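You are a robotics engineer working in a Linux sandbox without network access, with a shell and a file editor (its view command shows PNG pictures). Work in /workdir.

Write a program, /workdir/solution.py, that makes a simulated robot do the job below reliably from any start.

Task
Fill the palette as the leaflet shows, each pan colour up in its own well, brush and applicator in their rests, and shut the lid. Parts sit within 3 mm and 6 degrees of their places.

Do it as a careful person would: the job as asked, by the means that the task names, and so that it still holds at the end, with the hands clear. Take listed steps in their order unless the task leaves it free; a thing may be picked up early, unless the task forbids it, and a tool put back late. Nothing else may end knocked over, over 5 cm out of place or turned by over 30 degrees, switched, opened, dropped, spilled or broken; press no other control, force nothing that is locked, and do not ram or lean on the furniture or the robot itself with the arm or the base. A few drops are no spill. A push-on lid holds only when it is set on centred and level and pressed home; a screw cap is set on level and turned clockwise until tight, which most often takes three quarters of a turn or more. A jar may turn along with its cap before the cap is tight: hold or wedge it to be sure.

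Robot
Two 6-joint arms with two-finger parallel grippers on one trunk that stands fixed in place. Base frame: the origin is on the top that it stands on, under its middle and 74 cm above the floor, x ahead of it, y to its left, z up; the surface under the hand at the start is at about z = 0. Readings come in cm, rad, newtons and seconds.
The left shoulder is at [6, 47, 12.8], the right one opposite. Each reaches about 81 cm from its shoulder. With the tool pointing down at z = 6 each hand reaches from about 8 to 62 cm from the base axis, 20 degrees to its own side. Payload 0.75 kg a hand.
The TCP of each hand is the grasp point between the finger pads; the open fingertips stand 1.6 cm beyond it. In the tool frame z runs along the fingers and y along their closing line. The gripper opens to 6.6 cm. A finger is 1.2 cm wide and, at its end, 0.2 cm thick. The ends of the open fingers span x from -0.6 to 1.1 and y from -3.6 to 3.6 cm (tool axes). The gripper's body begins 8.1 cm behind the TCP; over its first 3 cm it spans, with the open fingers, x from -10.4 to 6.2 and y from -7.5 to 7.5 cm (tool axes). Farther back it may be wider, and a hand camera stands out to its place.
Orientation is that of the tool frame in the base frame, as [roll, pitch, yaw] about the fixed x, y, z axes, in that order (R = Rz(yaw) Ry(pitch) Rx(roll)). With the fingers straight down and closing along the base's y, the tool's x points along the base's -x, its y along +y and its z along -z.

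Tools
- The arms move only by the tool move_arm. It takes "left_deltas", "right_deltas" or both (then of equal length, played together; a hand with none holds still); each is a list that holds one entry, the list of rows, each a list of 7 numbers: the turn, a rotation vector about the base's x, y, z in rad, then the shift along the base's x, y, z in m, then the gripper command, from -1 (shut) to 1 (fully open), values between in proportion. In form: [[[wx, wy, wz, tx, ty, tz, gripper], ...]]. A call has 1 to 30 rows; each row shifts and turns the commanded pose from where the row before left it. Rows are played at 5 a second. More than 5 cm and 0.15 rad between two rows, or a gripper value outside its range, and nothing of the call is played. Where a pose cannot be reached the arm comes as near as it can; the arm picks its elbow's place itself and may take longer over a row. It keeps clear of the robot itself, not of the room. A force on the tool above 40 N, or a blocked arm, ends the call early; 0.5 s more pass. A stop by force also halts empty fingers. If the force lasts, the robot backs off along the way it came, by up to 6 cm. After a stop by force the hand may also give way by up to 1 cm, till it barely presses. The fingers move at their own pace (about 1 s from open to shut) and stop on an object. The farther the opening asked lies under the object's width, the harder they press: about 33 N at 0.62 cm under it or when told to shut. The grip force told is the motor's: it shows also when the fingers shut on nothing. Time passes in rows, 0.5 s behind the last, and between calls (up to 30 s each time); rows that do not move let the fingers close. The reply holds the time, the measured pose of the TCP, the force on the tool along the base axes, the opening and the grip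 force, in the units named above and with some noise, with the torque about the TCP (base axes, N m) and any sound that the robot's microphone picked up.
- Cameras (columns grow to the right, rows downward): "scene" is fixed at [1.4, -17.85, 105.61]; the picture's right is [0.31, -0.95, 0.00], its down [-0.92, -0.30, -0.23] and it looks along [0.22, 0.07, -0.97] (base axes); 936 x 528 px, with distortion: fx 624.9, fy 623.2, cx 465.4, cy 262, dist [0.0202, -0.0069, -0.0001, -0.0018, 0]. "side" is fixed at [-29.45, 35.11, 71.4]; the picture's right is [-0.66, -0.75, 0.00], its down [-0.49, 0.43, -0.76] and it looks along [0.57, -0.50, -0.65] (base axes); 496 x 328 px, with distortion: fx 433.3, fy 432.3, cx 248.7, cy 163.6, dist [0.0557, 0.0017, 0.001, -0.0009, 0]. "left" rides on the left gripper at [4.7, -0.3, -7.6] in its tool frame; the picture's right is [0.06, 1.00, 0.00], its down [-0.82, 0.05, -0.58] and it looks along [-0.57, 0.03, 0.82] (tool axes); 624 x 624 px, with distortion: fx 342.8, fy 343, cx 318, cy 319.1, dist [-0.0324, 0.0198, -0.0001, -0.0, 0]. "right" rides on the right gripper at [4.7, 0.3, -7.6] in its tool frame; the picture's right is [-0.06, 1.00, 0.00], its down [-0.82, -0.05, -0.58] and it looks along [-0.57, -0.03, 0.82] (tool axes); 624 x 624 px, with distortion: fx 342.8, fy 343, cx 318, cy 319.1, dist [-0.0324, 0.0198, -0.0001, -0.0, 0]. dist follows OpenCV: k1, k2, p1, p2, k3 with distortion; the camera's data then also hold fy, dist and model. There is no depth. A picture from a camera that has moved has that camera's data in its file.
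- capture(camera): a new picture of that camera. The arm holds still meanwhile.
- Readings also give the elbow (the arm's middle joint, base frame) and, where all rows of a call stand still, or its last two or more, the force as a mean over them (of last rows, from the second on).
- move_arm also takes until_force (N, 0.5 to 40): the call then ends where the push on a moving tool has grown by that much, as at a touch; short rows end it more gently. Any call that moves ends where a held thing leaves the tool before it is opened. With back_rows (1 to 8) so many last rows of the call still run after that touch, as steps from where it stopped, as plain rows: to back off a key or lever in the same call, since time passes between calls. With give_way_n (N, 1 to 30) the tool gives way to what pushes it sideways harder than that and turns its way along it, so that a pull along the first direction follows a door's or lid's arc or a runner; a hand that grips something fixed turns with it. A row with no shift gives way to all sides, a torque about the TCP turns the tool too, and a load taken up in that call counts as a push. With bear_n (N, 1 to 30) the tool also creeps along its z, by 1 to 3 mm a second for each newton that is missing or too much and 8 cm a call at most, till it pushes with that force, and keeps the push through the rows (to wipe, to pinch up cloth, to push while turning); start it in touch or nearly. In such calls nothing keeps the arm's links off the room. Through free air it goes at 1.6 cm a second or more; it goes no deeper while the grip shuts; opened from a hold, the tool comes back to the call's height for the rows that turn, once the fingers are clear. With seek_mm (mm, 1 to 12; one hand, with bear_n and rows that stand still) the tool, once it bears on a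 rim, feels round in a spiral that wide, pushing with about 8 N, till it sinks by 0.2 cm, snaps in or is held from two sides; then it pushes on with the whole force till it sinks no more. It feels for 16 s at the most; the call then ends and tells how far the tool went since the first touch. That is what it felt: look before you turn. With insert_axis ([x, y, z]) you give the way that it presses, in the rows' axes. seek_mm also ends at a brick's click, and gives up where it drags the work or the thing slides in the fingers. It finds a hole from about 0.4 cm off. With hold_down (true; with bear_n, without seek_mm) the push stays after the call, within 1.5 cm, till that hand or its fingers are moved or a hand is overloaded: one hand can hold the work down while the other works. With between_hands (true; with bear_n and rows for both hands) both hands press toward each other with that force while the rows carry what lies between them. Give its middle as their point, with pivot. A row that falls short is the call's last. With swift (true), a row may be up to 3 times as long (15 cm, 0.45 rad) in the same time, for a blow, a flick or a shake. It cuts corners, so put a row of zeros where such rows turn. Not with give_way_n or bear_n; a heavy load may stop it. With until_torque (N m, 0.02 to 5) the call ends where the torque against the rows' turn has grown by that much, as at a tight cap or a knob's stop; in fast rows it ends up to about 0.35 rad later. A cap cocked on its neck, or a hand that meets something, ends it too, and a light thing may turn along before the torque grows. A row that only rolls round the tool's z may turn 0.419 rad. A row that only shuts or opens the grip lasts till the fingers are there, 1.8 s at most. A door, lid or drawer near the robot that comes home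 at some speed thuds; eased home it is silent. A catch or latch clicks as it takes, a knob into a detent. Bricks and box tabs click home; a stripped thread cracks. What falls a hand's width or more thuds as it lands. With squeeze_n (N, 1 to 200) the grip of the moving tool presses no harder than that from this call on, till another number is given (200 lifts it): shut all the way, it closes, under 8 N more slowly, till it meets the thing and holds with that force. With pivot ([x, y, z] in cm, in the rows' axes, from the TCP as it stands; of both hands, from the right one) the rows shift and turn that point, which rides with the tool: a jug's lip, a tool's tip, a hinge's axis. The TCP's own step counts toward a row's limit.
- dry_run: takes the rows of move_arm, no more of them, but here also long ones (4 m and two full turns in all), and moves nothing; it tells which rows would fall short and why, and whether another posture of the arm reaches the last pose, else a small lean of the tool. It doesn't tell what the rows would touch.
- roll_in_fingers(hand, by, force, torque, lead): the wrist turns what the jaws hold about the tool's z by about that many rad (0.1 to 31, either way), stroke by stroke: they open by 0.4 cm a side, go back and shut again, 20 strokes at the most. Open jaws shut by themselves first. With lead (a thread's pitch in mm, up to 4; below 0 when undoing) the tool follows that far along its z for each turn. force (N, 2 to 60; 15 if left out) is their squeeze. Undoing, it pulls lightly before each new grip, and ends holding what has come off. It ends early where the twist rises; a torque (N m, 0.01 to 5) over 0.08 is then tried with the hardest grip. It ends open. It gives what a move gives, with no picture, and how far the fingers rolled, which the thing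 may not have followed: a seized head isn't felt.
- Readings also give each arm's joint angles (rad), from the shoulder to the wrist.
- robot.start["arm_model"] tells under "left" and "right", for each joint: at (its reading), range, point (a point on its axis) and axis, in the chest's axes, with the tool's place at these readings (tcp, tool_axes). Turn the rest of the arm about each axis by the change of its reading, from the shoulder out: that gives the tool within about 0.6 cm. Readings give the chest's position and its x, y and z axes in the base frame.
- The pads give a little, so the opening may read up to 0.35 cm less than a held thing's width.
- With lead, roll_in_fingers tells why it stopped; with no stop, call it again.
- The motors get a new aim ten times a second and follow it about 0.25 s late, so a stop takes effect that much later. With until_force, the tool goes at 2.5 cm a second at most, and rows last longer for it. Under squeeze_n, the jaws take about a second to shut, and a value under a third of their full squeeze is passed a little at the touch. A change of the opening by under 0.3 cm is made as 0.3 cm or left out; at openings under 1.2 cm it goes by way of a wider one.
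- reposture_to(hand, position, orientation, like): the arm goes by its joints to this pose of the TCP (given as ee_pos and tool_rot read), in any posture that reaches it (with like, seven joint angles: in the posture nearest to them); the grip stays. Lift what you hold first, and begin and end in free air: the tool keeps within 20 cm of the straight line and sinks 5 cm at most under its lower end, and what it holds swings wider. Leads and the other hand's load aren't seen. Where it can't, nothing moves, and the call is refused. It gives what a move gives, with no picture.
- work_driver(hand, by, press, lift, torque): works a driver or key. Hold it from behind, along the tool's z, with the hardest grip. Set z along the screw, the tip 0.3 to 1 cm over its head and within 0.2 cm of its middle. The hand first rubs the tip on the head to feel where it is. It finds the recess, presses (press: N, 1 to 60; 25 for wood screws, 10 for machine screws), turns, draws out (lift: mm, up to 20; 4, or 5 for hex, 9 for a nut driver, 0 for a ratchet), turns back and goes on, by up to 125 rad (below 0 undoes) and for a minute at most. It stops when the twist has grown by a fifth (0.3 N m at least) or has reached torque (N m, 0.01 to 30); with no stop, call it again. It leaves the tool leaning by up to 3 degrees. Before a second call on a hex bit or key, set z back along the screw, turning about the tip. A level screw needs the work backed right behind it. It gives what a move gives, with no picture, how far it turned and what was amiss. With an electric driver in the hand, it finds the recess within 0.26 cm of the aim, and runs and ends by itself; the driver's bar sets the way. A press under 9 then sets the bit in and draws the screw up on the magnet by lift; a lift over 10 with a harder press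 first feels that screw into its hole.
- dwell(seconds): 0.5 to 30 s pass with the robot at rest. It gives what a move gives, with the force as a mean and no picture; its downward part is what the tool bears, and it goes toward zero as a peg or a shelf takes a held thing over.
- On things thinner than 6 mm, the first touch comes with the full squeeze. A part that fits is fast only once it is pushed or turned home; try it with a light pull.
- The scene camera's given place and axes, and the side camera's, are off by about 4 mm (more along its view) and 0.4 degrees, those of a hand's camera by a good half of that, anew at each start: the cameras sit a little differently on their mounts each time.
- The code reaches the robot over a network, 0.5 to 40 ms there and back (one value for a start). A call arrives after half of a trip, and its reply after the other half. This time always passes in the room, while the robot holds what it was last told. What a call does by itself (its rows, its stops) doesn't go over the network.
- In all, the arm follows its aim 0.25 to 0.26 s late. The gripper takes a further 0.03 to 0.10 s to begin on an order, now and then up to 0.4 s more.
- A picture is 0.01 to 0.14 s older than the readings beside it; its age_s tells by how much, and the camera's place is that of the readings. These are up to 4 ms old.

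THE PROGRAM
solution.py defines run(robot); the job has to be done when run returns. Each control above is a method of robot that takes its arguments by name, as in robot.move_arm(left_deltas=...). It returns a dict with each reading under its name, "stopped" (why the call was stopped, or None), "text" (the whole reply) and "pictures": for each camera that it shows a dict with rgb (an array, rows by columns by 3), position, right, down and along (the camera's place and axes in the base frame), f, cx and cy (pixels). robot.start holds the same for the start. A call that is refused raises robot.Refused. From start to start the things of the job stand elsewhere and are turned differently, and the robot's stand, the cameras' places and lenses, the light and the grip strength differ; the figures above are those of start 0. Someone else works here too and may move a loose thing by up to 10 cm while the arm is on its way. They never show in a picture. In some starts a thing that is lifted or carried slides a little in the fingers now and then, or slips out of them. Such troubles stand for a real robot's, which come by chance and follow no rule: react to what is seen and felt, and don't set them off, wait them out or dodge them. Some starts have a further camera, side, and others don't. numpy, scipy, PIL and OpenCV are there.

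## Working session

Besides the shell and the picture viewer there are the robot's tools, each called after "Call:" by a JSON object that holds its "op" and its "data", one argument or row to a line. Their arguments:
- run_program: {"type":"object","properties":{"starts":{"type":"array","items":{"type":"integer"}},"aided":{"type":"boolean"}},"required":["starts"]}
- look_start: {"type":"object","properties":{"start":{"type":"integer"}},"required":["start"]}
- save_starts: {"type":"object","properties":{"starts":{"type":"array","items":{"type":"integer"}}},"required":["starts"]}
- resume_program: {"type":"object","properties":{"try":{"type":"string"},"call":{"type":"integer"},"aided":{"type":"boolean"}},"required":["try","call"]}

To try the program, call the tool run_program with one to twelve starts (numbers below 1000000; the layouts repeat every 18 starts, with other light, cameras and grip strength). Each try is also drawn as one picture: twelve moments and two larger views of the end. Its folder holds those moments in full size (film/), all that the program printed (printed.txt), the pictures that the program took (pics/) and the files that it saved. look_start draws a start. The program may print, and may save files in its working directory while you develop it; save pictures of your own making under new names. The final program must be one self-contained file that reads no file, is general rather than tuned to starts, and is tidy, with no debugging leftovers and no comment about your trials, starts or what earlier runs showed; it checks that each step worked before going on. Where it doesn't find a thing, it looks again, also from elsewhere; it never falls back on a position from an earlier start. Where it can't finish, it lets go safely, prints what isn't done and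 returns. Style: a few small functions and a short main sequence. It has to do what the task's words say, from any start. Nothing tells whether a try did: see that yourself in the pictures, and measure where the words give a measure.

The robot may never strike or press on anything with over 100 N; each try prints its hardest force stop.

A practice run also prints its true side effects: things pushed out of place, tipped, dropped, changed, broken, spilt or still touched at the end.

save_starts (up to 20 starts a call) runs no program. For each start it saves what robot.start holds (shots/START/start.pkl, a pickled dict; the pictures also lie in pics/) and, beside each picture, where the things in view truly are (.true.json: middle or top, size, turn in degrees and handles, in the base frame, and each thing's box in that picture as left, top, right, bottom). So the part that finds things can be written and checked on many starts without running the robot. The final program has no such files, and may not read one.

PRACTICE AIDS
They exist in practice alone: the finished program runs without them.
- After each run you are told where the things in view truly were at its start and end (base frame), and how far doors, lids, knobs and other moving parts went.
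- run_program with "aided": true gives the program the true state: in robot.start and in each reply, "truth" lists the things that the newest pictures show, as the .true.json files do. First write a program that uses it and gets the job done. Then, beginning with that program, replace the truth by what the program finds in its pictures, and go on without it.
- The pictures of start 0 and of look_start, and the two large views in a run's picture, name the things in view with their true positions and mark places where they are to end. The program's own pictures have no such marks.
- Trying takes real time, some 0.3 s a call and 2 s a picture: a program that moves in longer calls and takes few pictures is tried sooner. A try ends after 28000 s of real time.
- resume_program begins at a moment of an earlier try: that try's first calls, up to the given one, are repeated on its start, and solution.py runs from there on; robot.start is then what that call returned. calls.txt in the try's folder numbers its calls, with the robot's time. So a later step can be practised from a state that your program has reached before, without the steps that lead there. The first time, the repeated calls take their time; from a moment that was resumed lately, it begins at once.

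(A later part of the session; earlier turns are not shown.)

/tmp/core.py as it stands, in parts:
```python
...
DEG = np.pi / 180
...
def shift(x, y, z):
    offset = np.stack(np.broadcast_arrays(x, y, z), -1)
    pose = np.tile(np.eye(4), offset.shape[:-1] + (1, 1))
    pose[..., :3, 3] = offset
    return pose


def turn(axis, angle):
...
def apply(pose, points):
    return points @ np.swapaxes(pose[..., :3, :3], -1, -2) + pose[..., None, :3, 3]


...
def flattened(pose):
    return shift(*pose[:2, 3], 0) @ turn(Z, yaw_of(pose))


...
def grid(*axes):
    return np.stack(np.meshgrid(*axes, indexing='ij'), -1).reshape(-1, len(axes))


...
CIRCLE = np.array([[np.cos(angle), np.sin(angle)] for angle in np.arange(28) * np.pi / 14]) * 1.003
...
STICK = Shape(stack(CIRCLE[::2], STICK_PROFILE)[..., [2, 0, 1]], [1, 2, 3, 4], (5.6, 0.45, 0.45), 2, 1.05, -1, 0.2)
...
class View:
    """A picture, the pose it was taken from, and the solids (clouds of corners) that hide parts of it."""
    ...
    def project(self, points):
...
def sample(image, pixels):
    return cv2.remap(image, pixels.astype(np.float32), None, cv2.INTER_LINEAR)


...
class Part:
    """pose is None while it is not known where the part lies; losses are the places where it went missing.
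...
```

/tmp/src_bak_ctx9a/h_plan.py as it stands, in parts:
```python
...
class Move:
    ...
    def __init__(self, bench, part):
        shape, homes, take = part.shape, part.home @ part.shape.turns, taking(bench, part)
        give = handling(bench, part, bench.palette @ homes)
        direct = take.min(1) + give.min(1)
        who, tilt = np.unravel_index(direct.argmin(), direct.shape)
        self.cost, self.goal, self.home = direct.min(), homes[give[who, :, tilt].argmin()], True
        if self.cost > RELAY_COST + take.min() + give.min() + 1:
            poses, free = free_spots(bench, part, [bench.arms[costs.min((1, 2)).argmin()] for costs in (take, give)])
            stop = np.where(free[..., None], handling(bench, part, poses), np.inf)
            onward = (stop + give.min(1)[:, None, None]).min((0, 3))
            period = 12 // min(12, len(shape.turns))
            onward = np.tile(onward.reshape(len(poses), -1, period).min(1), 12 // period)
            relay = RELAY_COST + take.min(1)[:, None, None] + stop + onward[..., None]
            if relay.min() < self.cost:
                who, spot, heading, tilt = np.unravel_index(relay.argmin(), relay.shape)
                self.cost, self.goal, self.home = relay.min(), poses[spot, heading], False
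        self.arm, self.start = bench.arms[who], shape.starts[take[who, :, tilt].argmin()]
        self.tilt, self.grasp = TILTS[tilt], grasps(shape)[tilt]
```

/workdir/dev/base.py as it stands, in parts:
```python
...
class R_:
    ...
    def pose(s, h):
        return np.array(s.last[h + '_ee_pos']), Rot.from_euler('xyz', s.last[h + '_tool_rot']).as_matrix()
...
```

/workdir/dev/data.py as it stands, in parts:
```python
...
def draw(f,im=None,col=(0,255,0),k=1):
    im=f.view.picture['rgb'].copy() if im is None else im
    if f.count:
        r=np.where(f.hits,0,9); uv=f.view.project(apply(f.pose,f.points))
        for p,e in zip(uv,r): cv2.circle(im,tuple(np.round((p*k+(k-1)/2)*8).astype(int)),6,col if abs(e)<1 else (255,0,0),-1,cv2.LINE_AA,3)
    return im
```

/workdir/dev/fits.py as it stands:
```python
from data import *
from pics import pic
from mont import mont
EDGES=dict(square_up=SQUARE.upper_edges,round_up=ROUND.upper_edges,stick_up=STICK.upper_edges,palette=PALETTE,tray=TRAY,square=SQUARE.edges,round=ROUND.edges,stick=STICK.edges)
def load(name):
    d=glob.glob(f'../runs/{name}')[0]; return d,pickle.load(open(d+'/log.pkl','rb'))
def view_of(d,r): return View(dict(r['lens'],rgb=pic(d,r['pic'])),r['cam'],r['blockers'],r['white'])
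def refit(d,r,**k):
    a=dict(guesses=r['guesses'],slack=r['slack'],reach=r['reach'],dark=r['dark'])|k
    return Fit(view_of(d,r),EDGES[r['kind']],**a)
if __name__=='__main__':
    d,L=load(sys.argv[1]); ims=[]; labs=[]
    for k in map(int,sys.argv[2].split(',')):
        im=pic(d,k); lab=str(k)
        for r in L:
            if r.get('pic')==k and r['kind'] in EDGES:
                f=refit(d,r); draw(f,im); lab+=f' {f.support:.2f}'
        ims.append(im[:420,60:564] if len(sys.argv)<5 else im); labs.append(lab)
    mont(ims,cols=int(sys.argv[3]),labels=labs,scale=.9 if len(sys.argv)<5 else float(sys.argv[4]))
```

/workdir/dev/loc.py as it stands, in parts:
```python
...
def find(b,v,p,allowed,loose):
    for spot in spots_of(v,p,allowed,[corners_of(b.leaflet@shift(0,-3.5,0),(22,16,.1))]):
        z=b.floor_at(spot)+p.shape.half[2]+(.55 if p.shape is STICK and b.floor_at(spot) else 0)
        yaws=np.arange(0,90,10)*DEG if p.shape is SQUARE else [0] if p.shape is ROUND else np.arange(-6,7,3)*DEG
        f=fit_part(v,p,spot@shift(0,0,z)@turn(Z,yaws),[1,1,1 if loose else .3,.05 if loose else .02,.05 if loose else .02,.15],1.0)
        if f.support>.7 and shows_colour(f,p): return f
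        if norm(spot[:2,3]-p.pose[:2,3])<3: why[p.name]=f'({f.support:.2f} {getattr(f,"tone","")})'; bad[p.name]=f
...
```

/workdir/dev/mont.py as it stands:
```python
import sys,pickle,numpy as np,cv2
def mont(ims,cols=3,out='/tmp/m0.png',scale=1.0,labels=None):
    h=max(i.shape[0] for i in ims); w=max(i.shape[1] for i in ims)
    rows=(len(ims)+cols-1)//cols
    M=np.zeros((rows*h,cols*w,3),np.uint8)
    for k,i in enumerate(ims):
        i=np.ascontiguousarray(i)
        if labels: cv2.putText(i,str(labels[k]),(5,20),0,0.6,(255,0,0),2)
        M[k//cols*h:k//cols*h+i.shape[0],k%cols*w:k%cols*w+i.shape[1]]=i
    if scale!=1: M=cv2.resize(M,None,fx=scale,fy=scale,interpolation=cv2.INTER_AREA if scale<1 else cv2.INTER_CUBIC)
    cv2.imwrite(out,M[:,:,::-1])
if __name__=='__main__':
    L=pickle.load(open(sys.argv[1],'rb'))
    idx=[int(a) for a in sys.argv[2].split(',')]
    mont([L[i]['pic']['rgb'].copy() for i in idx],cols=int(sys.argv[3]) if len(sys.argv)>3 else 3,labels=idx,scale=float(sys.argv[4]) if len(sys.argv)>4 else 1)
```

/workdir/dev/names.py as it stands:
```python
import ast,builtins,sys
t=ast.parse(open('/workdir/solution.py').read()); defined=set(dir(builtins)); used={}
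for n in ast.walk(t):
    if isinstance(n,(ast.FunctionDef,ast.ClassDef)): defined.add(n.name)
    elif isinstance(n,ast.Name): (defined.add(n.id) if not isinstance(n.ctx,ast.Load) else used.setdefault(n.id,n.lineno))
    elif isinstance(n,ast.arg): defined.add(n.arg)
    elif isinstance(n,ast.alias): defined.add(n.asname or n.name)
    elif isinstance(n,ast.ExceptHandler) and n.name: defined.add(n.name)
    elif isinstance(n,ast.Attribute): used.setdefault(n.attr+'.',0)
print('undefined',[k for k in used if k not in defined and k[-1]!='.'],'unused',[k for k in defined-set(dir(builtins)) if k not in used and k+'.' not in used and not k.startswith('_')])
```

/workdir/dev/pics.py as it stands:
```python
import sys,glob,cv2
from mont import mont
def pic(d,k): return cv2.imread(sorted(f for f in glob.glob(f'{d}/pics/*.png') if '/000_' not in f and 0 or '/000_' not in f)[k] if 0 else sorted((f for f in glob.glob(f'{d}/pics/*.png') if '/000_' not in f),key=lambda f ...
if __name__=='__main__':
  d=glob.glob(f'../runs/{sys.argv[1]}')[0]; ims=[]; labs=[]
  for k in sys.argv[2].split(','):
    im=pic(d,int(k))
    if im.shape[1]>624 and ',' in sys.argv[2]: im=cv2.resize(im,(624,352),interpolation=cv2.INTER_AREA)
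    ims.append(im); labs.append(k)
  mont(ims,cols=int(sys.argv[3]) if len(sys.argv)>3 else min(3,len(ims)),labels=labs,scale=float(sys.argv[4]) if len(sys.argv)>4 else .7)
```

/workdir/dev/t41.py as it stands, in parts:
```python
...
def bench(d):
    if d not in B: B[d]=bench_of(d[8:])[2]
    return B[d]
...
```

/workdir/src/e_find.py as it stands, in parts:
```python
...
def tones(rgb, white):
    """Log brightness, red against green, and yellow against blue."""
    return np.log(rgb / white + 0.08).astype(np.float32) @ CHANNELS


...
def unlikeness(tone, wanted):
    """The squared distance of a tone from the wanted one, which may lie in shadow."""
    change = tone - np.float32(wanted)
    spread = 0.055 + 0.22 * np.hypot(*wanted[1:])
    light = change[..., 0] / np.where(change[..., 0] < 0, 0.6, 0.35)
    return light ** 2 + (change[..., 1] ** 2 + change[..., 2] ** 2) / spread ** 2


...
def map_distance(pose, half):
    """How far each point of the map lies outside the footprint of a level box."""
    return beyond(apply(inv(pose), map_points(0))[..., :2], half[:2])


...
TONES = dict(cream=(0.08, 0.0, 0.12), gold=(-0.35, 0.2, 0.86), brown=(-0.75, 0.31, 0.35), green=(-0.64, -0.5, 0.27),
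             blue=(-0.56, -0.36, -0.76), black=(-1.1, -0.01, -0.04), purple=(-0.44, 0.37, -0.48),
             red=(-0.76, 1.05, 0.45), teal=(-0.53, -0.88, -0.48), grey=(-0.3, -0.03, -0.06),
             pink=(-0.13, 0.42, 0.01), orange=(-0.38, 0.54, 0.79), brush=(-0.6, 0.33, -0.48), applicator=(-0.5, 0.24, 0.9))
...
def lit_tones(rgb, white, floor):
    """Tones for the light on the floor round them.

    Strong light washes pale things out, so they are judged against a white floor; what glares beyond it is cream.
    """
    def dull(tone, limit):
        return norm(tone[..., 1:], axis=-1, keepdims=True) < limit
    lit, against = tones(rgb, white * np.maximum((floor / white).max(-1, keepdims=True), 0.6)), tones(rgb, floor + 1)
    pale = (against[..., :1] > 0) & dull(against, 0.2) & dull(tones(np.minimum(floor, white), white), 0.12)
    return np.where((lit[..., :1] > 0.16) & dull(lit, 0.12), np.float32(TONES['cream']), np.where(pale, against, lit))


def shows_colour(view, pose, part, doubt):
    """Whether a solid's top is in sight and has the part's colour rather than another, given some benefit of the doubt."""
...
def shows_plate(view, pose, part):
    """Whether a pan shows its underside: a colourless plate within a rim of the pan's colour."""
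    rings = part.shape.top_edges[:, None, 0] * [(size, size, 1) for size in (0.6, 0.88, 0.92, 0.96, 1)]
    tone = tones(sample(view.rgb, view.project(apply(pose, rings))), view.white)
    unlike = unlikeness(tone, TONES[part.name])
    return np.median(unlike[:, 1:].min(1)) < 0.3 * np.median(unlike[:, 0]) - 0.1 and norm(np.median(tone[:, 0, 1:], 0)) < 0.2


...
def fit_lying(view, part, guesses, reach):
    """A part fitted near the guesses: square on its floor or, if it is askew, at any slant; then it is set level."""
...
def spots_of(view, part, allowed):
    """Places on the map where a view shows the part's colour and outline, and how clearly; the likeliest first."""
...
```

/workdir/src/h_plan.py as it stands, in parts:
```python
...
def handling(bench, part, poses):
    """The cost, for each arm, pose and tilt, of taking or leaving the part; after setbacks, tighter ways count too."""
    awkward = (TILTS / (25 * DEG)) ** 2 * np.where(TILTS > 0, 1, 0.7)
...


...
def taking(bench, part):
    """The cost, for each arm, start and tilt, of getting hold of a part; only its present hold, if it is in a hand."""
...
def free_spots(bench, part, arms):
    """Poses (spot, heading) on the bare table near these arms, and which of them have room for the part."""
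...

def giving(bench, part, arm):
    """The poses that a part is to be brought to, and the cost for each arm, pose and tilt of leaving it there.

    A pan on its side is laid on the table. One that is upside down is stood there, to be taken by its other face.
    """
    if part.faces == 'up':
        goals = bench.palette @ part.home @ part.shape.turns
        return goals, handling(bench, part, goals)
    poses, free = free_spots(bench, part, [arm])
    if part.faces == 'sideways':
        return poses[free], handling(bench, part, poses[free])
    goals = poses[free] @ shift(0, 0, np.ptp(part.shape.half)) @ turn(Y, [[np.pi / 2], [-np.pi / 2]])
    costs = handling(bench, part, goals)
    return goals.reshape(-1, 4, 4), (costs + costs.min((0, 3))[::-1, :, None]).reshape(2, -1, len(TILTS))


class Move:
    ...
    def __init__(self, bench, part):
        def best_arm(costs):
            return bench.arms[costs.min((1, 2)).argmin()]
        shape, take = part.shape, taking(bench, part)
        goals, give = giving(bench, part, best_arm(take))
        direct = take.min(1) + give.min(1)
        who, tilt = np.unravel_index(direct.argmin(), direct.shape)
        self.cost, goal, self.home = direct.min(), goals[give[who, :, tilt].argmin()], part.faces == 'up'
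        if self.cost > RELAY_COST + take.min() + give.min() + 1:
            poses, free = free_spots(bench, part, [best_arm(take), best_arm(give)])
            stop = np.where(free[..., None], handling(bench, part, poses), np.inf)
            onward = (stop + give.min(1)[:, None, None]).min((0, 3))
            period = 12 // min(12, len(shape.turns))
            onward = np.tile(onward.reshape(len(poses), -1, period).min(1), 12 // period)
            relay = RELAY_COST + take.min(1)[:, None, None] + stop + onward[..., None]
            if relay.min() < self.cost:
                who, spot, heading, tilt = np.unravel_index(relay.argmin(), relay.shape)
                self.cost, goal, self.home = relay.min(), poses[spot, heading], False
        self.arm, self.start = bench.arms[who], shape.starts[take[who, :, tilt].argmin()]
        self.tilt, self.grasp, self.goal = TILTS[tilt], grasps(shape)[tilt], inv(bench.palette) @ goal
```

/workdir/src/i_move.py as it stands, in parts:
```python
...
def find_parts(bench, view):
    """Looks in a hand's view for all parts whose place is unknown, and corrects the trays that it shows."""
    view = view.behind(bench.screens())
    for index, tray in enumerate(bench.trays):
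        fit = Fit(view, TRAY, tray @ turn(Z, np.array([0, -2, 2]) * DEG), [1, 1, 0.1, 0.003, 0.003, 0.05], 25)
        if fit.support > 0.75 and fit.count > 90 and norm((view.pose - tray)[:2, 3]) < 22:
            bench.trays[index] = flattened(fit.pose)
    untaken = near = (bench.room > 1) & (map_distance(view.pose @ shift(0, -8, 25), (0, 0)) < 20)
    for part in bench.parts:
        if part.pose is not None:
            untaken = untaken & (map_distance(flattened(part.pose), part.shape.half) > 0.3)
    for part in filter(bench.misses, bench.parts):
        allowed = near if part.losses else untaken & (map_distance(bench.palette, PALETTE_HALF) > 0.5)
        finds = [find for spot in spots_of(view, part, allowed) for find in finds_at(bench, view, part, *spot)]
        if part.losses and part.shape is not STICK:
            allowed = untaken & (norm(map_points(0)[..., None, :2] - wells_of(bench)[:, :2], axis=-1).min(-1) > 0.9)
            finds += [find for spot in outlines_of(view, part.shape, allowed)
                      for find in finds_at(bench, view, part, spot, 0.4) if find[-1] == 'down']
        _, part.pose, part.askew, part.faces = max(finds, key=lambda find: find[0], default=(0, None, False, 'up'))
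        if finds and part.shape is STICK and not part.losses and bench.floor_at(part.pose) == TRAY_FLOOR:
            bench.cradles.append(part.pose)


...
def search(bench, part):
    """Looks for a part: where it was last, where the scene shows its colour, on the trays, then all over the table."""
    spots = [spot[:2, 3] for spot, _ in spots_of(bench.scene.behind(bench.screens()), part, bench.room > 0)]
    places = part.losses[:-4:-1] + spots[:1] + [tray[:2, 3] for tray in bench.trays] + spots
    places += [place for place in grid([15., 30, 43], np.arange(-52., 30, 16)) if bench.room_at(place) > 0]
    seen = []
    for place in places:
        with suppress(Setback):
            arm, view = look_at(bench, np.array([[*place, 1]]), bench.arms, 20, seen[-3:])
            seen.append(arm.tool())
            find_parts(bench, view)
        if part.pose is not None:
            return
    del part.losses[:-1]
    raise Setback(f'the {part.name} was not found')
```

```bash
cd /workdir; cat /tmp/n2.txt | grep -v "sight sup [01].[09]"; echo; cat /tmp/n7.txt | grep -v "sight sup [01].[089]"
```

```text
p8 62s found (5)
p8    62s MOVE blue left down tilt -40 cost 12.0 [10.  20.   1.5] 1.0s
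p10    74s    sight sup 0.80/35 [-0.01  0.18 -0.07] tilt 0
p11    95s MOVE blue left sideways tilt -40 cost 5.4 [12.  22.   0.7] 0.9s
p15 130s found (5)
p16 140s found (5)
p17 148s found (6)
p18 162s found (13)
p19 177s found (13)
p20 186s found (13)
p21 192s found (13)
p22 198s found (13)
p23 212s found (13)
p24 219s found blue:down, (14)
p24   219s MOVE blue left down tilt -40 cost 11.2 [10.  14.   1.5] 1.3s
p25   228s    sight sup 0.61/36 [ 0.18  0.04 -0.12] tilt 180
p26   230s trouble the blue was no longer where it had been
p28 244s found blue:down, (14)
p28   244s MOVE blue left down tilt -40 cost 11.6 [10.  14.   1.5] 1.2s
p29   251s    sight sup 0.64/28 [ 0.05  0.03 -0.15] tilt 180
p30   252s    sight sup 0.89/39 [ 0.12 -0.09 -0.45] tilt 180
p31   273s MOVE blue left sideways tilt -40 cost 6.5 [12.  22.   0.7] 1.2s
p35 310s found (14)
p35   310s MOVE blue left up tilt 20 cost 2.2 home 0.0s
p40   346s    SEAT blue sup 1.00/38 True mine [-0.05  0.03 -0.03] true [-0.09 -0.04 -0.  ] tilt 0 yaw 0 h -0.0
p40   348s RESULT blue True
p40   348s MOVE black left down tilt -40 cost inf [ 32.  -24.    1.5] 1.1s
p40   348s trouble no way was found to take the black to its place
p42 361s found (13)
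p42   361s MOVE black right up tilt 0 cost 1.2 home 0.0s
p47   392s    SEAT black sup 0.93/27 True mine [0.03 0.01 0.01] true [ 0.01 -0.2  -0.  ] tilt 0 yaw 0 h -0.10
p47   394s RESULT black True
p47   394s MOVE orange left down tilt -30 cost 11.2 [14.  14.   1.9] 1.2s
p50   428s MOVE orange left sideways tilt -40 cost 6.7 [12.  22.   0.7] 1.1s
p54 465s found (11)
p55 471s found (11)
p56 476s found (11)
p57 487s found (11)
p58 498s found (11)
p59 505s found (11)
p60 514s found (11)
p61 519s found (11)
p62 523s found (11)
p63 539s found (11)
p64 547s found orange:down, (12)
p64   547s MOVE orange left down tilt -40 cost 10.8 [10.  14.   1.9] 1.4s
p65   559s    sight sup 0.89/57 [ 0.1   0.09 -0.04] tilt 180
p67   582s forgetting
p68 586s found (11)
p69 592s found orange:sideways, (12)
p69   592s MOVE orange left sideways tilt -40 cost 5.3 [14.  22.   0.7] 1.2s
p73 625s found orange:down, (12)
p73   625s MOVE orange left down tilt -40 cost 10.7 [10.  14.   1.9] 1.4s
p74   631s    sight sup 0.89/57 [ 0.09  0.03 -0.02] tilt 180
p76   655s MOVE orange left sideways tilt -40 cost 6.1 [14.  22.   0.7] 1.4s
p80 692s found (12)
p80   692s MOVE orange left up tilt -10 cost 1.6 home 0.1s
p85   726s    SEAT orange sup 1.00/42 True mine [0.   0.03 0.03] true [ 0.03 -0.08 -0.  ] tilt 0 yaw 8 h -0.03
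p85   728s RESULT orange True

p8 61s found (7)
p8    61s MOVE teal left down tilt -40 cost 13.9 [10.  22.   1.5] 2.0s
p11    93s MOVE teal left sideways tilt -40 cost 5.2 [10.  24.   0.7] 0.9s
p15 129s found (7)
p16 136s found (7)
p17 143s found (7)
p18 156s found (13)
p19 171s found (13)
p20 181s found (13)
p21 188s found (13)
p22 195s found (13)
p23 208s found (13)
p24 213s found (13)
p25 222s found (13)
p26 227s found (13)
p27 233s found (13)
p28 248s found (13)
p29 255s found (13)
p30 260s found teal:down, (14)
p30   260s MOVE teal left down tilt -20 cost 23.0 [10.  18.   0.7] 2.5s
p32   272s trouble the teal was no longer where it had been
p34 284s found teal:down, (14)
p34   284s MOVE teal left down tilt -40 cost 14.3 [10.  18.   1.5] 1.2s
p37   312s MOVE teal left sideways tilt 50 cost 13.5 [ 8.  10.   0.7] 2.4s
p41 346s found (14)
p41   346s MOVE teal left up tilt -10 cost 6.5 [14.   8.   0.7] 1.6s
p44   372s MOVE teal right up tilt 0 cost 1.7 home 0.1s
p49   410s    SEAT teal sup 1.00/29 True mine [-0.01  0.02  0.02] true [-0.01 -0.11 -0.  ] tilt 0 yaw 0 h -0.1
p49   412s RESULT teal True
p49   412s MOVE grey right down tilt 0 cost 15.0 [ 10.  -22.    0.7] 2.1s
p52   442s MOVE grey right down tilt -40 cost 11.3 [ 12.  -22.    1.5] 1.0s
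p55   467s MOVE grey right sideways tilt -40 cost 5.1 [ 10.  -22.    0.7] 1.1s
p59 504s found grey:down, (13)
p59   504s MOVE grey right down tilt -40 cost 11.3 [ 12.  -22.    1.5] 1.1s
p61   524s trouble the fingers missed the grey
p63 539s found (12)
p64 547s found (12)
p65 563s found (12)
p66 569s found (12)
p67 580s found grey:down, (13)
p67   580s MOVE grey right down tilt 50 cost 14.7 [ 12.  -22.    1.5] 2.4s
p69   602s trouble the fingers missed the grey
p71 615s found (12)
p72 626s found (12)
p73 635s found (12)
p74 650s found (12)
p75 656s found (12)
p76 669s found (13)
p76   669s MOVE grey right up tilt 0 cost 0.7 home 0.0s
p77   681s    sight sup 0.70/16 [ 7.6  -2.26  1.3 ] tilt 180
p78   693s trouble the fingers missed the grey
p80 706s found grey:sideways, (13)
p80   706s MOVE grey right sideways tilt -40 cost 5.1 [ 10.  -22.    0.7] 1.2s
p81   717s trouble the grey was no longer where it had been
p83 730s found (12)
p84 741s found grey:down, (13)
p84   741s MOVE grey right down tilt -40 cost 11.4 [ 12.  -22.    1.5] 1.1s
p85   751s    sight sup 0.57/25 [-0.28 -0.32  0.11] tilt 180
p86   753s    sight sup 0.75/33 [-0.23 -0.37  0.01] tilt 180
p87   773s MOVE grey right sideways tilt -40 cost 5.1 [ 10.  -22.    0.7] 1.2s
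p91 810s found (12)
p92 821s found (12)
p93 829s found (13)
p93   829s MOVE grey left up tilt -10 cost 7.8 [14.   8.   0.7] 1.5s
p94   837s trouble the grey was no longer where it had been
p96 852s found (12)
p97 862s found (12)
p98 877s found (12)
p99 886s found (12)
p100 895s found (12)
p101 905s found (12)
p102 916s found (12)
p103 922s found (12)
p104 930s found (12)
p105 941s found (12)
p106 950s found grey:sideways, (13)
p106   950s MOVE grey right sideways tilt 50 cost 33.8 [ 10.  -22.    0.7] 2.7s
p107   964s trouble the grey was no longer where it had been
p109 978s found grey:sideways, (13)
p109   978s MOVE grey right sideways tilt -40 cost 6.3 [ 10.  -22.    0.7] 1.3s
p110   991s trouble the grey was no longer where it had been
p112 1004s found grey:sideways, (13)
p112  1004s MOVE grey right sideways tilt -40 cost 5.3 [ 10.  -22.    0.7] 1.2s
p113  1016s trouble the grey was no longer where it had been
p114  1020s RESULT grey False
p114  1020s MOVE pink right down tilt -30 cost 11.8 [ 10.  -22.    1.9] 0.9s
p117  1053s MOVE pink right sideways tilt -40 cost 6.2 [ 10.  -22.    0.7] 0.9s
p121 1089s found pink:down, (12)
p121  1089s MOVE pink right down tilt -40 cost 10.8 [ 10.  -22.    1.9] 0.9s
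p122  1100s    sight sup 0.75/53 [ 0.75 -0.56 -1.4 ] tilt 180
p124  1123s MOVE pink right sideways tilt -30 cost 5.0 [ 10.  -20.    0.7] 0.9s
p125  1133s trouble the pink was no longer where it had been
p127 1147s found (13)
p127  1147s MOVE pink right up tilt -10 cost 1.5 home 0.1s
p132  1186s    SEAT pink sup 0.95/42 True mine [-0.05 -0.04  0.01] true [-0.02 -0.08 -0.  ] tilt 0 yaw -1 h -0
p132  1187s RESULT pink True
```

```bash
cd /workdir; cat > dev/t46.py <<'EOF'
from fits import *
ims=[];labs=[]
for a in sys.argv[1:]:
    run,ks=a.split(':'); d,L=load(run)
    for k in map(int,ks.split(',')):
        im=pic(d,k); rs=[r for r in L if r.get('pic')==k and r['kind'] in EDGES and r['kind']!='tray' and r['pose'] is not None]
        for r in sorted(rs,key=lambda r:-r['support'])[:2]:
            f=refit(d,r); draw(f,im)
        ims.append(im); labs.append(f"{run[9:]}:{k} "+' '.join(f"{r['support']:.2f}" for r in sorted(rs,key=lambda r:-r['support'])[:2]))
mont(ims,cols=4,labels=labs,scale=.7)
EOF
dev/pd t46.py 029_start2:15,24,26,54 029_start7:15,32,60,61,63,68,69,91
```

```text
(no output)
```

View /tmp/m0.png

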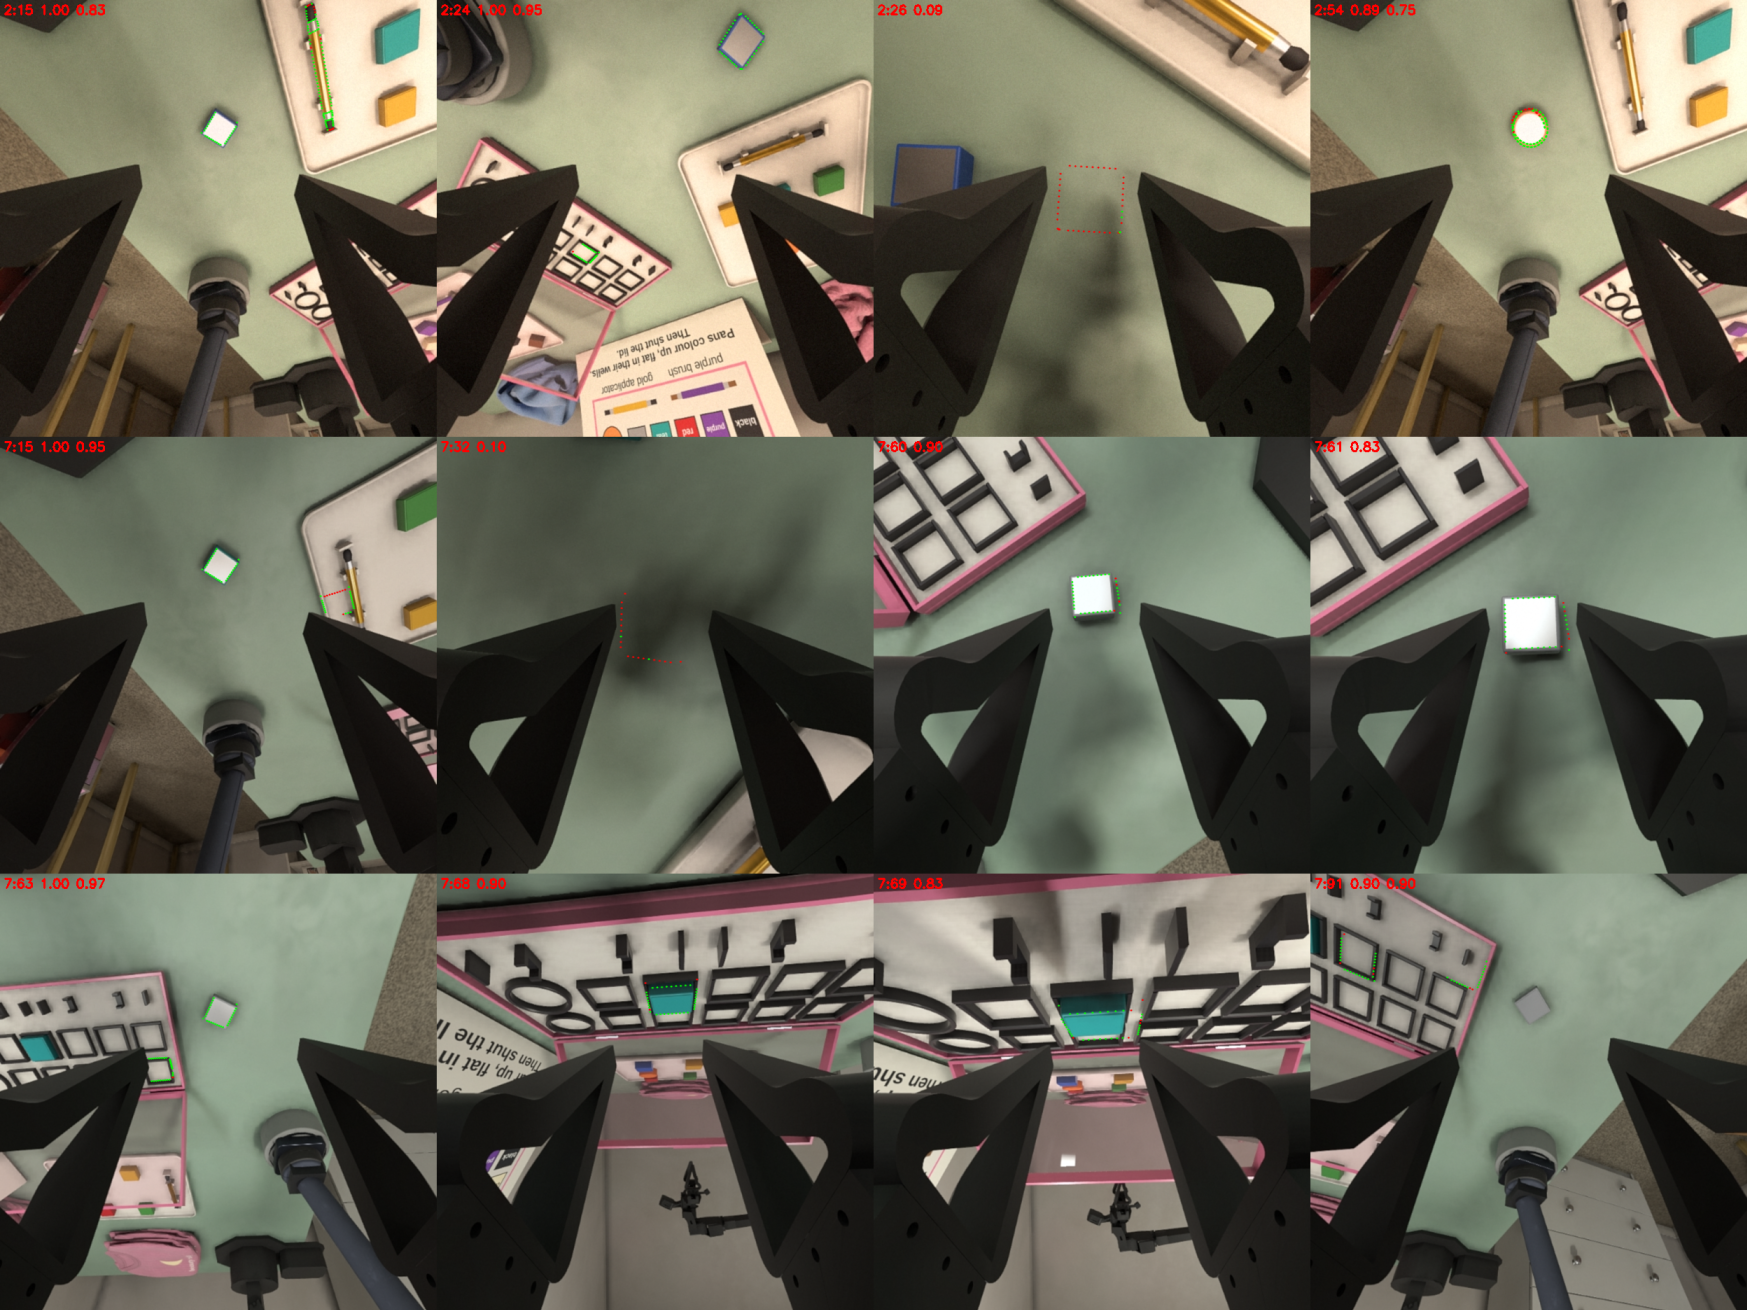

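```bash
cd /workdir; cat > dev/t47.py <<'EOF'
from fits import *
from t20 import bench_of
def info(run,k,name,xy,z=0.7):
    d,L=load(run); r=[r for r in L if r.get('pic')==k][0]; v=View(dict(r['lens'],rgb=pic(d,k)),r['cam'],r['blockers'][:2],r['white']); p=Part(name); p.losses=[1]
    f=fit_lying(v,p,shift(*xy,z)@turn(Z,np.arange(0,90,10)*DEG),1.5); pose=f.pose; half=p.shape.half
    top=sample(v.rgb,v.project(apply(pose, grid(*[np.linspace(-0.6, 0.6, 7)] * 2, [0.9]) * half))[None])[0]
    floor=np.percentile(sample(v.rgb,v.project(apply(pose, np.c_[np.sign(CIRCLE) * np.minimum(1, 1.5 * np.abs(CIRCLE)) * (half[:2] + 0.8), np.full(len(CIRCLE), -half[2])]))[None])[0],75,0)
    rings = p.shape.top_edges[:, None, 0] * [(size, size, 1) for size in (0.6,.8, 0.88, 0.92, 0.96, 1,1.05,1.1,1.15,1.2)]
    tone = tones(sample(v.rgb, v.project(apply(pose, rings))), v.white); un=unlikeness(tone,TONES[name])
    print(run,k,name,f'sup {f.support:.2f}',pose[:3,3],'top',np.median(top,0),'floor',floor,'white',v.white,'lit',np.median(lit_tones(top,v.white,floor),0),'col',shows_colour(v,pose,p,0),'plate',shows_plate(v,pose,p))
    print('    ',np.median(un,0),'min',np.median(un[:,2:6].min(1)),np.median(un[:,2:9].min(1)))
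    print('    ',[(round(float(norm(s[:2,3]-pose[:2,3])),1),round(c,2)) for s,c in spots_of(v,p,map_distance(pose,(0,0))<20)])
if __name__=='__main__':
    info('029_start7',91,'grey',(10,-22)); info('029_start7',92,'grey',(10,-22)); info('029_start7',96,'grey',(10,-22));info('029_start7',63,'grey',(10,-22)); info('029_start7',59,'grey',(10,-22))
    info('029_start7',15,'teal',(10,24)); info('029_start2',15,'blue',(12,22)); info('029_start2',54,'orange',(12,22))
EOF
dev/pd t47.py; grep -A8 "^p59 " runs/029_start7/note.txt | head -30
```

```text
029_start7 91 grey sup 0.70 [  9.96 -21.8    0.65] top [141.   142.   140.85] floor [138.9  153.95 135.5 ] white [203.72 197.9  184.79] lit [ 0.06  0.09 -0.06] col True plate False
     [0.07 0.07 0.07 0.06 0.12 0.52 1.15 1.83 2.11 2.32] min 0.04313296797825193 0.04313296797825193
     [(19.1, 0.38), (19.9, 0.26), (7.9, 0.17), (12.9, 0.17)]
p59   504s found ['cream', 'gold', 'brown', 'green', 'blue', 'black', 'purple', 'red', 'grey:down', 'pink', 'orange', 'brush', 'applicator']
p59   504s MOVE grey right down tilt -40 cost 11.3 [ 12.  -22.    1.5] 1.1s
p60   513s    sight sup 0.90/34 [-0.38 -0.22  0.53] tilt 180
p61   515s    sight sup 0.83/32 [-0.33 -0.3   0.61] tilt 180
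p61   517s       reach err [-0.06  0.11 -0.1 ] F [-1.3, 0.3, 2.3]
p61   518s       crept [-0.06] F [-0.1, 1.1, 2.8] shortfall [ 0.01 -4.47 -6.58 -1.84  9.95 -1.48]
p61   524s    pick SETBACK the fingers missed the grey
p61   524s trouble the fingers missed the grey
p62   530s survey palette [ 31.13 -17.67] 1 lid 119
p63   539s found ['cream', 'gold', 'brown', 'green', 'blue', 'black', 'purple', 'red', 'pink', 'orange', 'brush', 'applicator']Traceback (most recent call last):
  File "/workdir/dev/t47.py", line 14, in <module>
    info('029_start7',91,'grey',(10,-22)); info('029_start7',92,'grey',(10,-22)); info('029_start7',96,'grey',(10,-22));info('029_start7',63,'grey',(10,-22)); info('029_start7',59,'grey',(10,-22))
                                           ~~~~^^^^^^^^^^^^^^^^^^^^^^^^^^^^^^^^^
  File "/workdir/dev/t47.py", line 5, in info
    f=fit_lying(v,p,shift(*xy,z)@turn(Z,np.arange(0,90,10)*DEG),1.5); pose=f.pose; half=p.shape.half
                                                                           ^^^^^^
AttributeError: 'Fit' object has no attribute 'pose'
```

```bash
cd /workdir; python - <<'EOF'
def sub(f,a,b,n=1):
    s=open('src/'+f).read(); assert s.count(a)==n,(f,a,s.count(a)); open('src/'+f,'w').write(s.replace(a,b))
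sub('e_find.py','''    pale = (against[..., :1] > 0) & dull(against, 0.2) & dull(tones(np.minimum(floor, white), white), 0.12)
''','''    ground = tones(np.minimum(floor, white), white)
    pale = (against[..., :1] > 0) & dull(against, 0.2) & dull(ground, np.where(ground[..., :1] > -0.1, 0.12, 0.07))
''')
sub('e_find.py',"for size in (0.6, 0.88, 0.92, 0.96, 1)]","for size in (0.6, *np.arange(0.88, 1.13, 0.04))]")
sub('h_plan.py','''def giving(bench, part, arm):''','''def giving(bench, part):''')
sub('h_plan.py','''    poses, free = free_spots(bench, part, [arm])
    if part.faces == 'sideways':
        return poses[free], handling(bench, part, poses[free])
    goals = poses[free] @ shift(0, 0, np.ptp(part.shape.half)) @ turn(Y, [[np.pi / 2], [-np.pi / 2]])
''','''    goals = np.concatenate([poses[free] for poses, free in (free_spots(bench, part, [arm]) for arm in bench.arms)])
    if part.faces == 'sideways':
        return goals, handling(bench, part, goals)
    goals = goals @ shift(0, 0, np.ptp(part.shape.half)) @ turn(Y, [[np.pi / 2], [-np.pi / 2]])
''')
sub('h_plan.py','''        def best_arm(costs):
            return bench.arms[costs.min((1, 2)).argmin()]
        shape, take = part.shape, taking(bench, part)
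        goals, give = giving(bench, part, best_arm(take))
''','''        shape, take = part.shape, taking(bench, part)
        goals, give = giving(bench, part)
''')
sub('h_plan.py',"[best_arm(take), best_arm(give)]","[bench.arms[costs.min((1, 2)).argmin()] for costs in (take, give)]")
sub('i_move.py','''    untaken = near = (bench.room > 1) & (map_distance(view.pose @ shift(0, -8, 25), (0, 0)) < 20)
    for part in bench.parts:
        if part.pose is not None:
            untaken = untaken & (map_distance(flattened(part.pose), part.shape.half) > 0.3)
''','''    untaken = near = (bench.room > 1) & (map_distance(view.pose @ shift(0, -8, 25), (0, 0)) < 20)
    known = [part for part in bench.parts if part.pose is not None]
    for part in known:
        untaken = untaken & (map_distance(flattened(part.pose), part.shape.half) > 0.3)
''')
sub('i_move.py','''        _, part.pose, part.askew, part.faces = max(''','''        finds = [find for find in finds
                 if all(norm((find[1] - other.pose)[:2, 3]) > 1.2 for other in known if STICK not in (part.shape, other.shape))]
        _, part.pose, part.askew, part.faces = max(''')
sub('i_move.py',"places = part.losses[:-4:-1] + spots[:1]","places = part.losses[-1:] + spots[:1] + part.losses[-3:]")
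sub('i_move.py',"+ [tray[:2, 3] for tray in bench.trays] + spots\n","+ [tray[:2, 3] for tray in bench.trays] + spots\n")
EOF
cat > /tmp/a.py <<'EOF'
from t47 import *
for a in [('029_start7',91,'grey',(10,-22)),('029_start7',63,'grey',(10,-22)),('029_start7',59,'grey',(10,-22)),('029_start7',15,'teal',(10,24)),('029_start2',15,'blue',(12,22)),('029_start2',54,'orange',(12,22))]: info(*a)
EOF
dev/pd /tmp/a.py; dev/pd t45.py | tail -22
```

```text
029_start7 91 grey sup 0.70 [  9.96 -21.8    0.65] top [141.   142.   140.85] floor [138.9  153.95 135.5 ] white [203.72 197.9  184.79] lit [ 0.01 -0.03 -0.07] col True plate False
     [0.07 0.07 0.07 0.06 0.12 0.52 1.15 1.83 2.11 2.32] min 0.04313296797825193 0.04313296797825193
     [(0.4, 0.48), (19.0, 0.36), (19.9, 0.26), (7.9, 0.17)]
029_start7 63 grey sup 0.66 [ 10.4  -20.99   0.67] top [178.8  176.99 173.  ] floor [142.06 157.06 139.19] white [203.72 197.9  184.79] lit [0.08 0.   0.12] col False plate True
     [0.72 0.58 0.26 0.13 0.27 0.58 1.47 2.08 2.44 2.53] min 0.07370646599536615 0.07370646599536615
     [(18.3, 0.37), (19.8, 0.3), (15.0, 0.24), (0.6, 0.22)]
029_start7 59 grey sup 0.84 [ 10.15 -21.71   0.69] top [211.06 211.   206.06] floor [139.65 154.56 136.23] white [203.72 197.9  184.79] lit [0.08 0.   0.12] col False plate True
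     [1.55 0.78 1.54 1.91 1.83 1.79 1.13 1.61 2.08 2.14] min 1.0314614393604637 0.1556716556159996
     [(19.0, 0.36), (20.0, 0.24), (8.3, 0.17), (17.6, 0.16)]
029_start7 15 teal sup 0.59 [ 9.84 24.56  0.67] top [222.72 215.03 208.03] floor [116.41 123.98 106.19] white [219.78 205.29 188.77] lit [0.08 0.   0.12] col False plate True
     [15.35 11.99  9.36  9.41  9.83  9.14  7.63  8.72  9.82 10.4 ] min 6.0977740433918415 4.491517170413681
     []
029_start2 15 blue sup 0.70 [11.89 22.3   0.67] top [254.46 243.84 236.91] floor [168.09 165.57 134.86] white [230.67 201.7  173.48] lit [ 0.45 -0.09 -0.16] col False plate False
     [13.12 12.87  9.21  6.84  7.14  6.66  7.79  9.25 11.05 11.6 ] min 5.634329010282107 4.604897910195988
     []
029_start2 54 orange sup 0.94 [11.98 22.1   0.71] top [254.27 249.82 242.11] floor [177.42 175.45 141.17] white [230.67 201.7  173.48] lit [ 0.41 -0.11 -0.17] col False plate False
     [22.56 20.58  7.97  4.33  2.86  3.99  8.78 12.94 14.3  14.62] min 2.859936769110808 2.859936769110808
     [(18.5, 0.32)]
MISS 16 15 cream 165 None
FALSE up 16/19 grey t0 col cl 0.22 sup 0.90/36 pal askew  COL mid 0.8 rim 5.7 ch 0.01 near 0.7
FALSE up 16/31 grey t13 col cl 0.23 sup 0.90/36 pal askew  COL mid 0.9 rim 4.2 ch 0.01 near 0.4
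FALSE down 16/35 cream t0 out cl 0.66 sup 1.00/44     mid 10.4 rim 5.0 ch 0.06 near 0.6
FALSE up 16/43 grey t0 col cl 0.19 sup 1.00/44    COL mid 0.3 rim 11.2 ch 0.06 near 0.8
MISS 2 19 gold 180 None
FALSE sideways 2/43 grey t12 col cl 0.16 sup 0.82/36 pal askew ST COL mid 1.9 rim 1.8 ch 0.01 near 3.0
MISS 2 51 grey 0 None
FALSE up 3/39 grey t0 col cl 0.24 sup 0.85/24  askew  COL mid 2.1 rim 2.1 ch 0.03 near 20.6
MISS 3 51 orange 92 up
3/51 orange t92 col cl 0.37 sup 0.81/29  askew  COL mid 1.6 rim 5.9 ch 0.84 near 0.1
MISS 3 67 blue 90 None
FALSE up 7/13 black t13 col cl 0.88 sup 1.00/60    COL mid 0.1 rim 0.6 ch 0.05 near 0.3
FALSE up 7/41 grey t0 col cl 0.58 sup 1.00/60    COL mid 0.1 rim 0.1 ch 0.08 near 0.3
MISS 7 45 red 152 None
FALSE up 7/49 pink t0 col cl 0.33 sup 0.90/42  askew  COL mid 0.6 rim 2.0 ch 0.34 near 17.3
FALSE up 8/38 black t180 col cl 0.93 sup 1.00/57    COL mid 0.1 rim 0.6 ch 0.05 near 0.7
FALSE up 8/42 grey t0 col cl 0.44 sup 0.95/51    COL mid 1.0 rim 10.1 ch 0.05 near 1.2
FALSE down 8/46 cream t90 col cl 0.91 sup 0.95/28  askew  COL mid 6.6 rim 1.1 ch 0.09 near 1.4
MISS 8 46 teal 90 up
8/46 teal t90 col cl 0.35 sup 0.82/38    COL mid 4.9 rim 3.3 ch 0.41 near 1.1
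Counter({('up', True): 50, ('false', False): 38, ('false', True): 15, ('down', True): 9, ('sideways', True): 6, ('down', False): 3, ('sideways', np.False_): 3, ('up', False): 1})
```

```bash
cd /workdir; python - <<'EOF'
def sub(f,a,b,n=1):
    s=open('src/'+f).read(); assert s.count(a)==n,(f,a,s.count(a)); open('src/'+f,'w').write(s.replace(a,b))
sub('e_find.py',"norm(np.median(tone[:, 0, 1:], 0)) < 0.2\n","norm(np.median(tone[:, 0, 1:], 0)) < 0.25\n")
sub('i_move.py','''    places = part.losses[-1:] + spots[:1] + part.losses[-3:] + [tray[:2, 3] for tray in bench.trays] + spots
''','''    places = part.losses[-1:] + spots[:1] + [place + 6 for place in part.losses[-3:]]
    places += [tray[:2, 3] for tray in bench.trays] + spots
''')
EOF
sed -n '/^def search/,$p' src/i_move.py; dev/build; python dev/names.py; cp -r src /tmp/src_bak_ctx9b; (cd dev; nohup ./pd t20.py 027_start38 027_start52 027_start53 027_start54 027_start55 027_start56 027_start57 025_start37 025_start39 025_start40 025_start41 025_start42 025_start45 025_start46 025_start47 025_start51 > /tmp/t20.txt 2>&1 &)
```

```text
def search(bench, part):
    """Looks for a part: where it was last, where the scene shows its colour, on the trays, then all over the table."""
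    spots = [spot[:2, 3] for spot, _ in spots_of(bench.scene.behind(bench.screens()), part, bench.room > 0)]
    places = part.losses[-1:] + spots[:1] + [place + 6 for place in part.losses[-3:]]
    places += [tray[:2, 3] for tray in bench.trays] + spots
    places += [place for place in grid([15., 30, 43], np.arange(-52., 30, 16)) if bench.room_at(place) > 0]
    seen = []
    for place in places:
        with suppress(Setback):
            arm, view = look_at(bench, np.array([[*place, 1]]), bench.arms, 20, seen[-3:])
            seen.append(arm.tool())
            find_parts(bench, view)
        if part.pose is not None:
            return
    del part.losses[:-1]
    raise Setback(f'the {part.name} was not found')
1711 solution.py
undefined [] unused []
```

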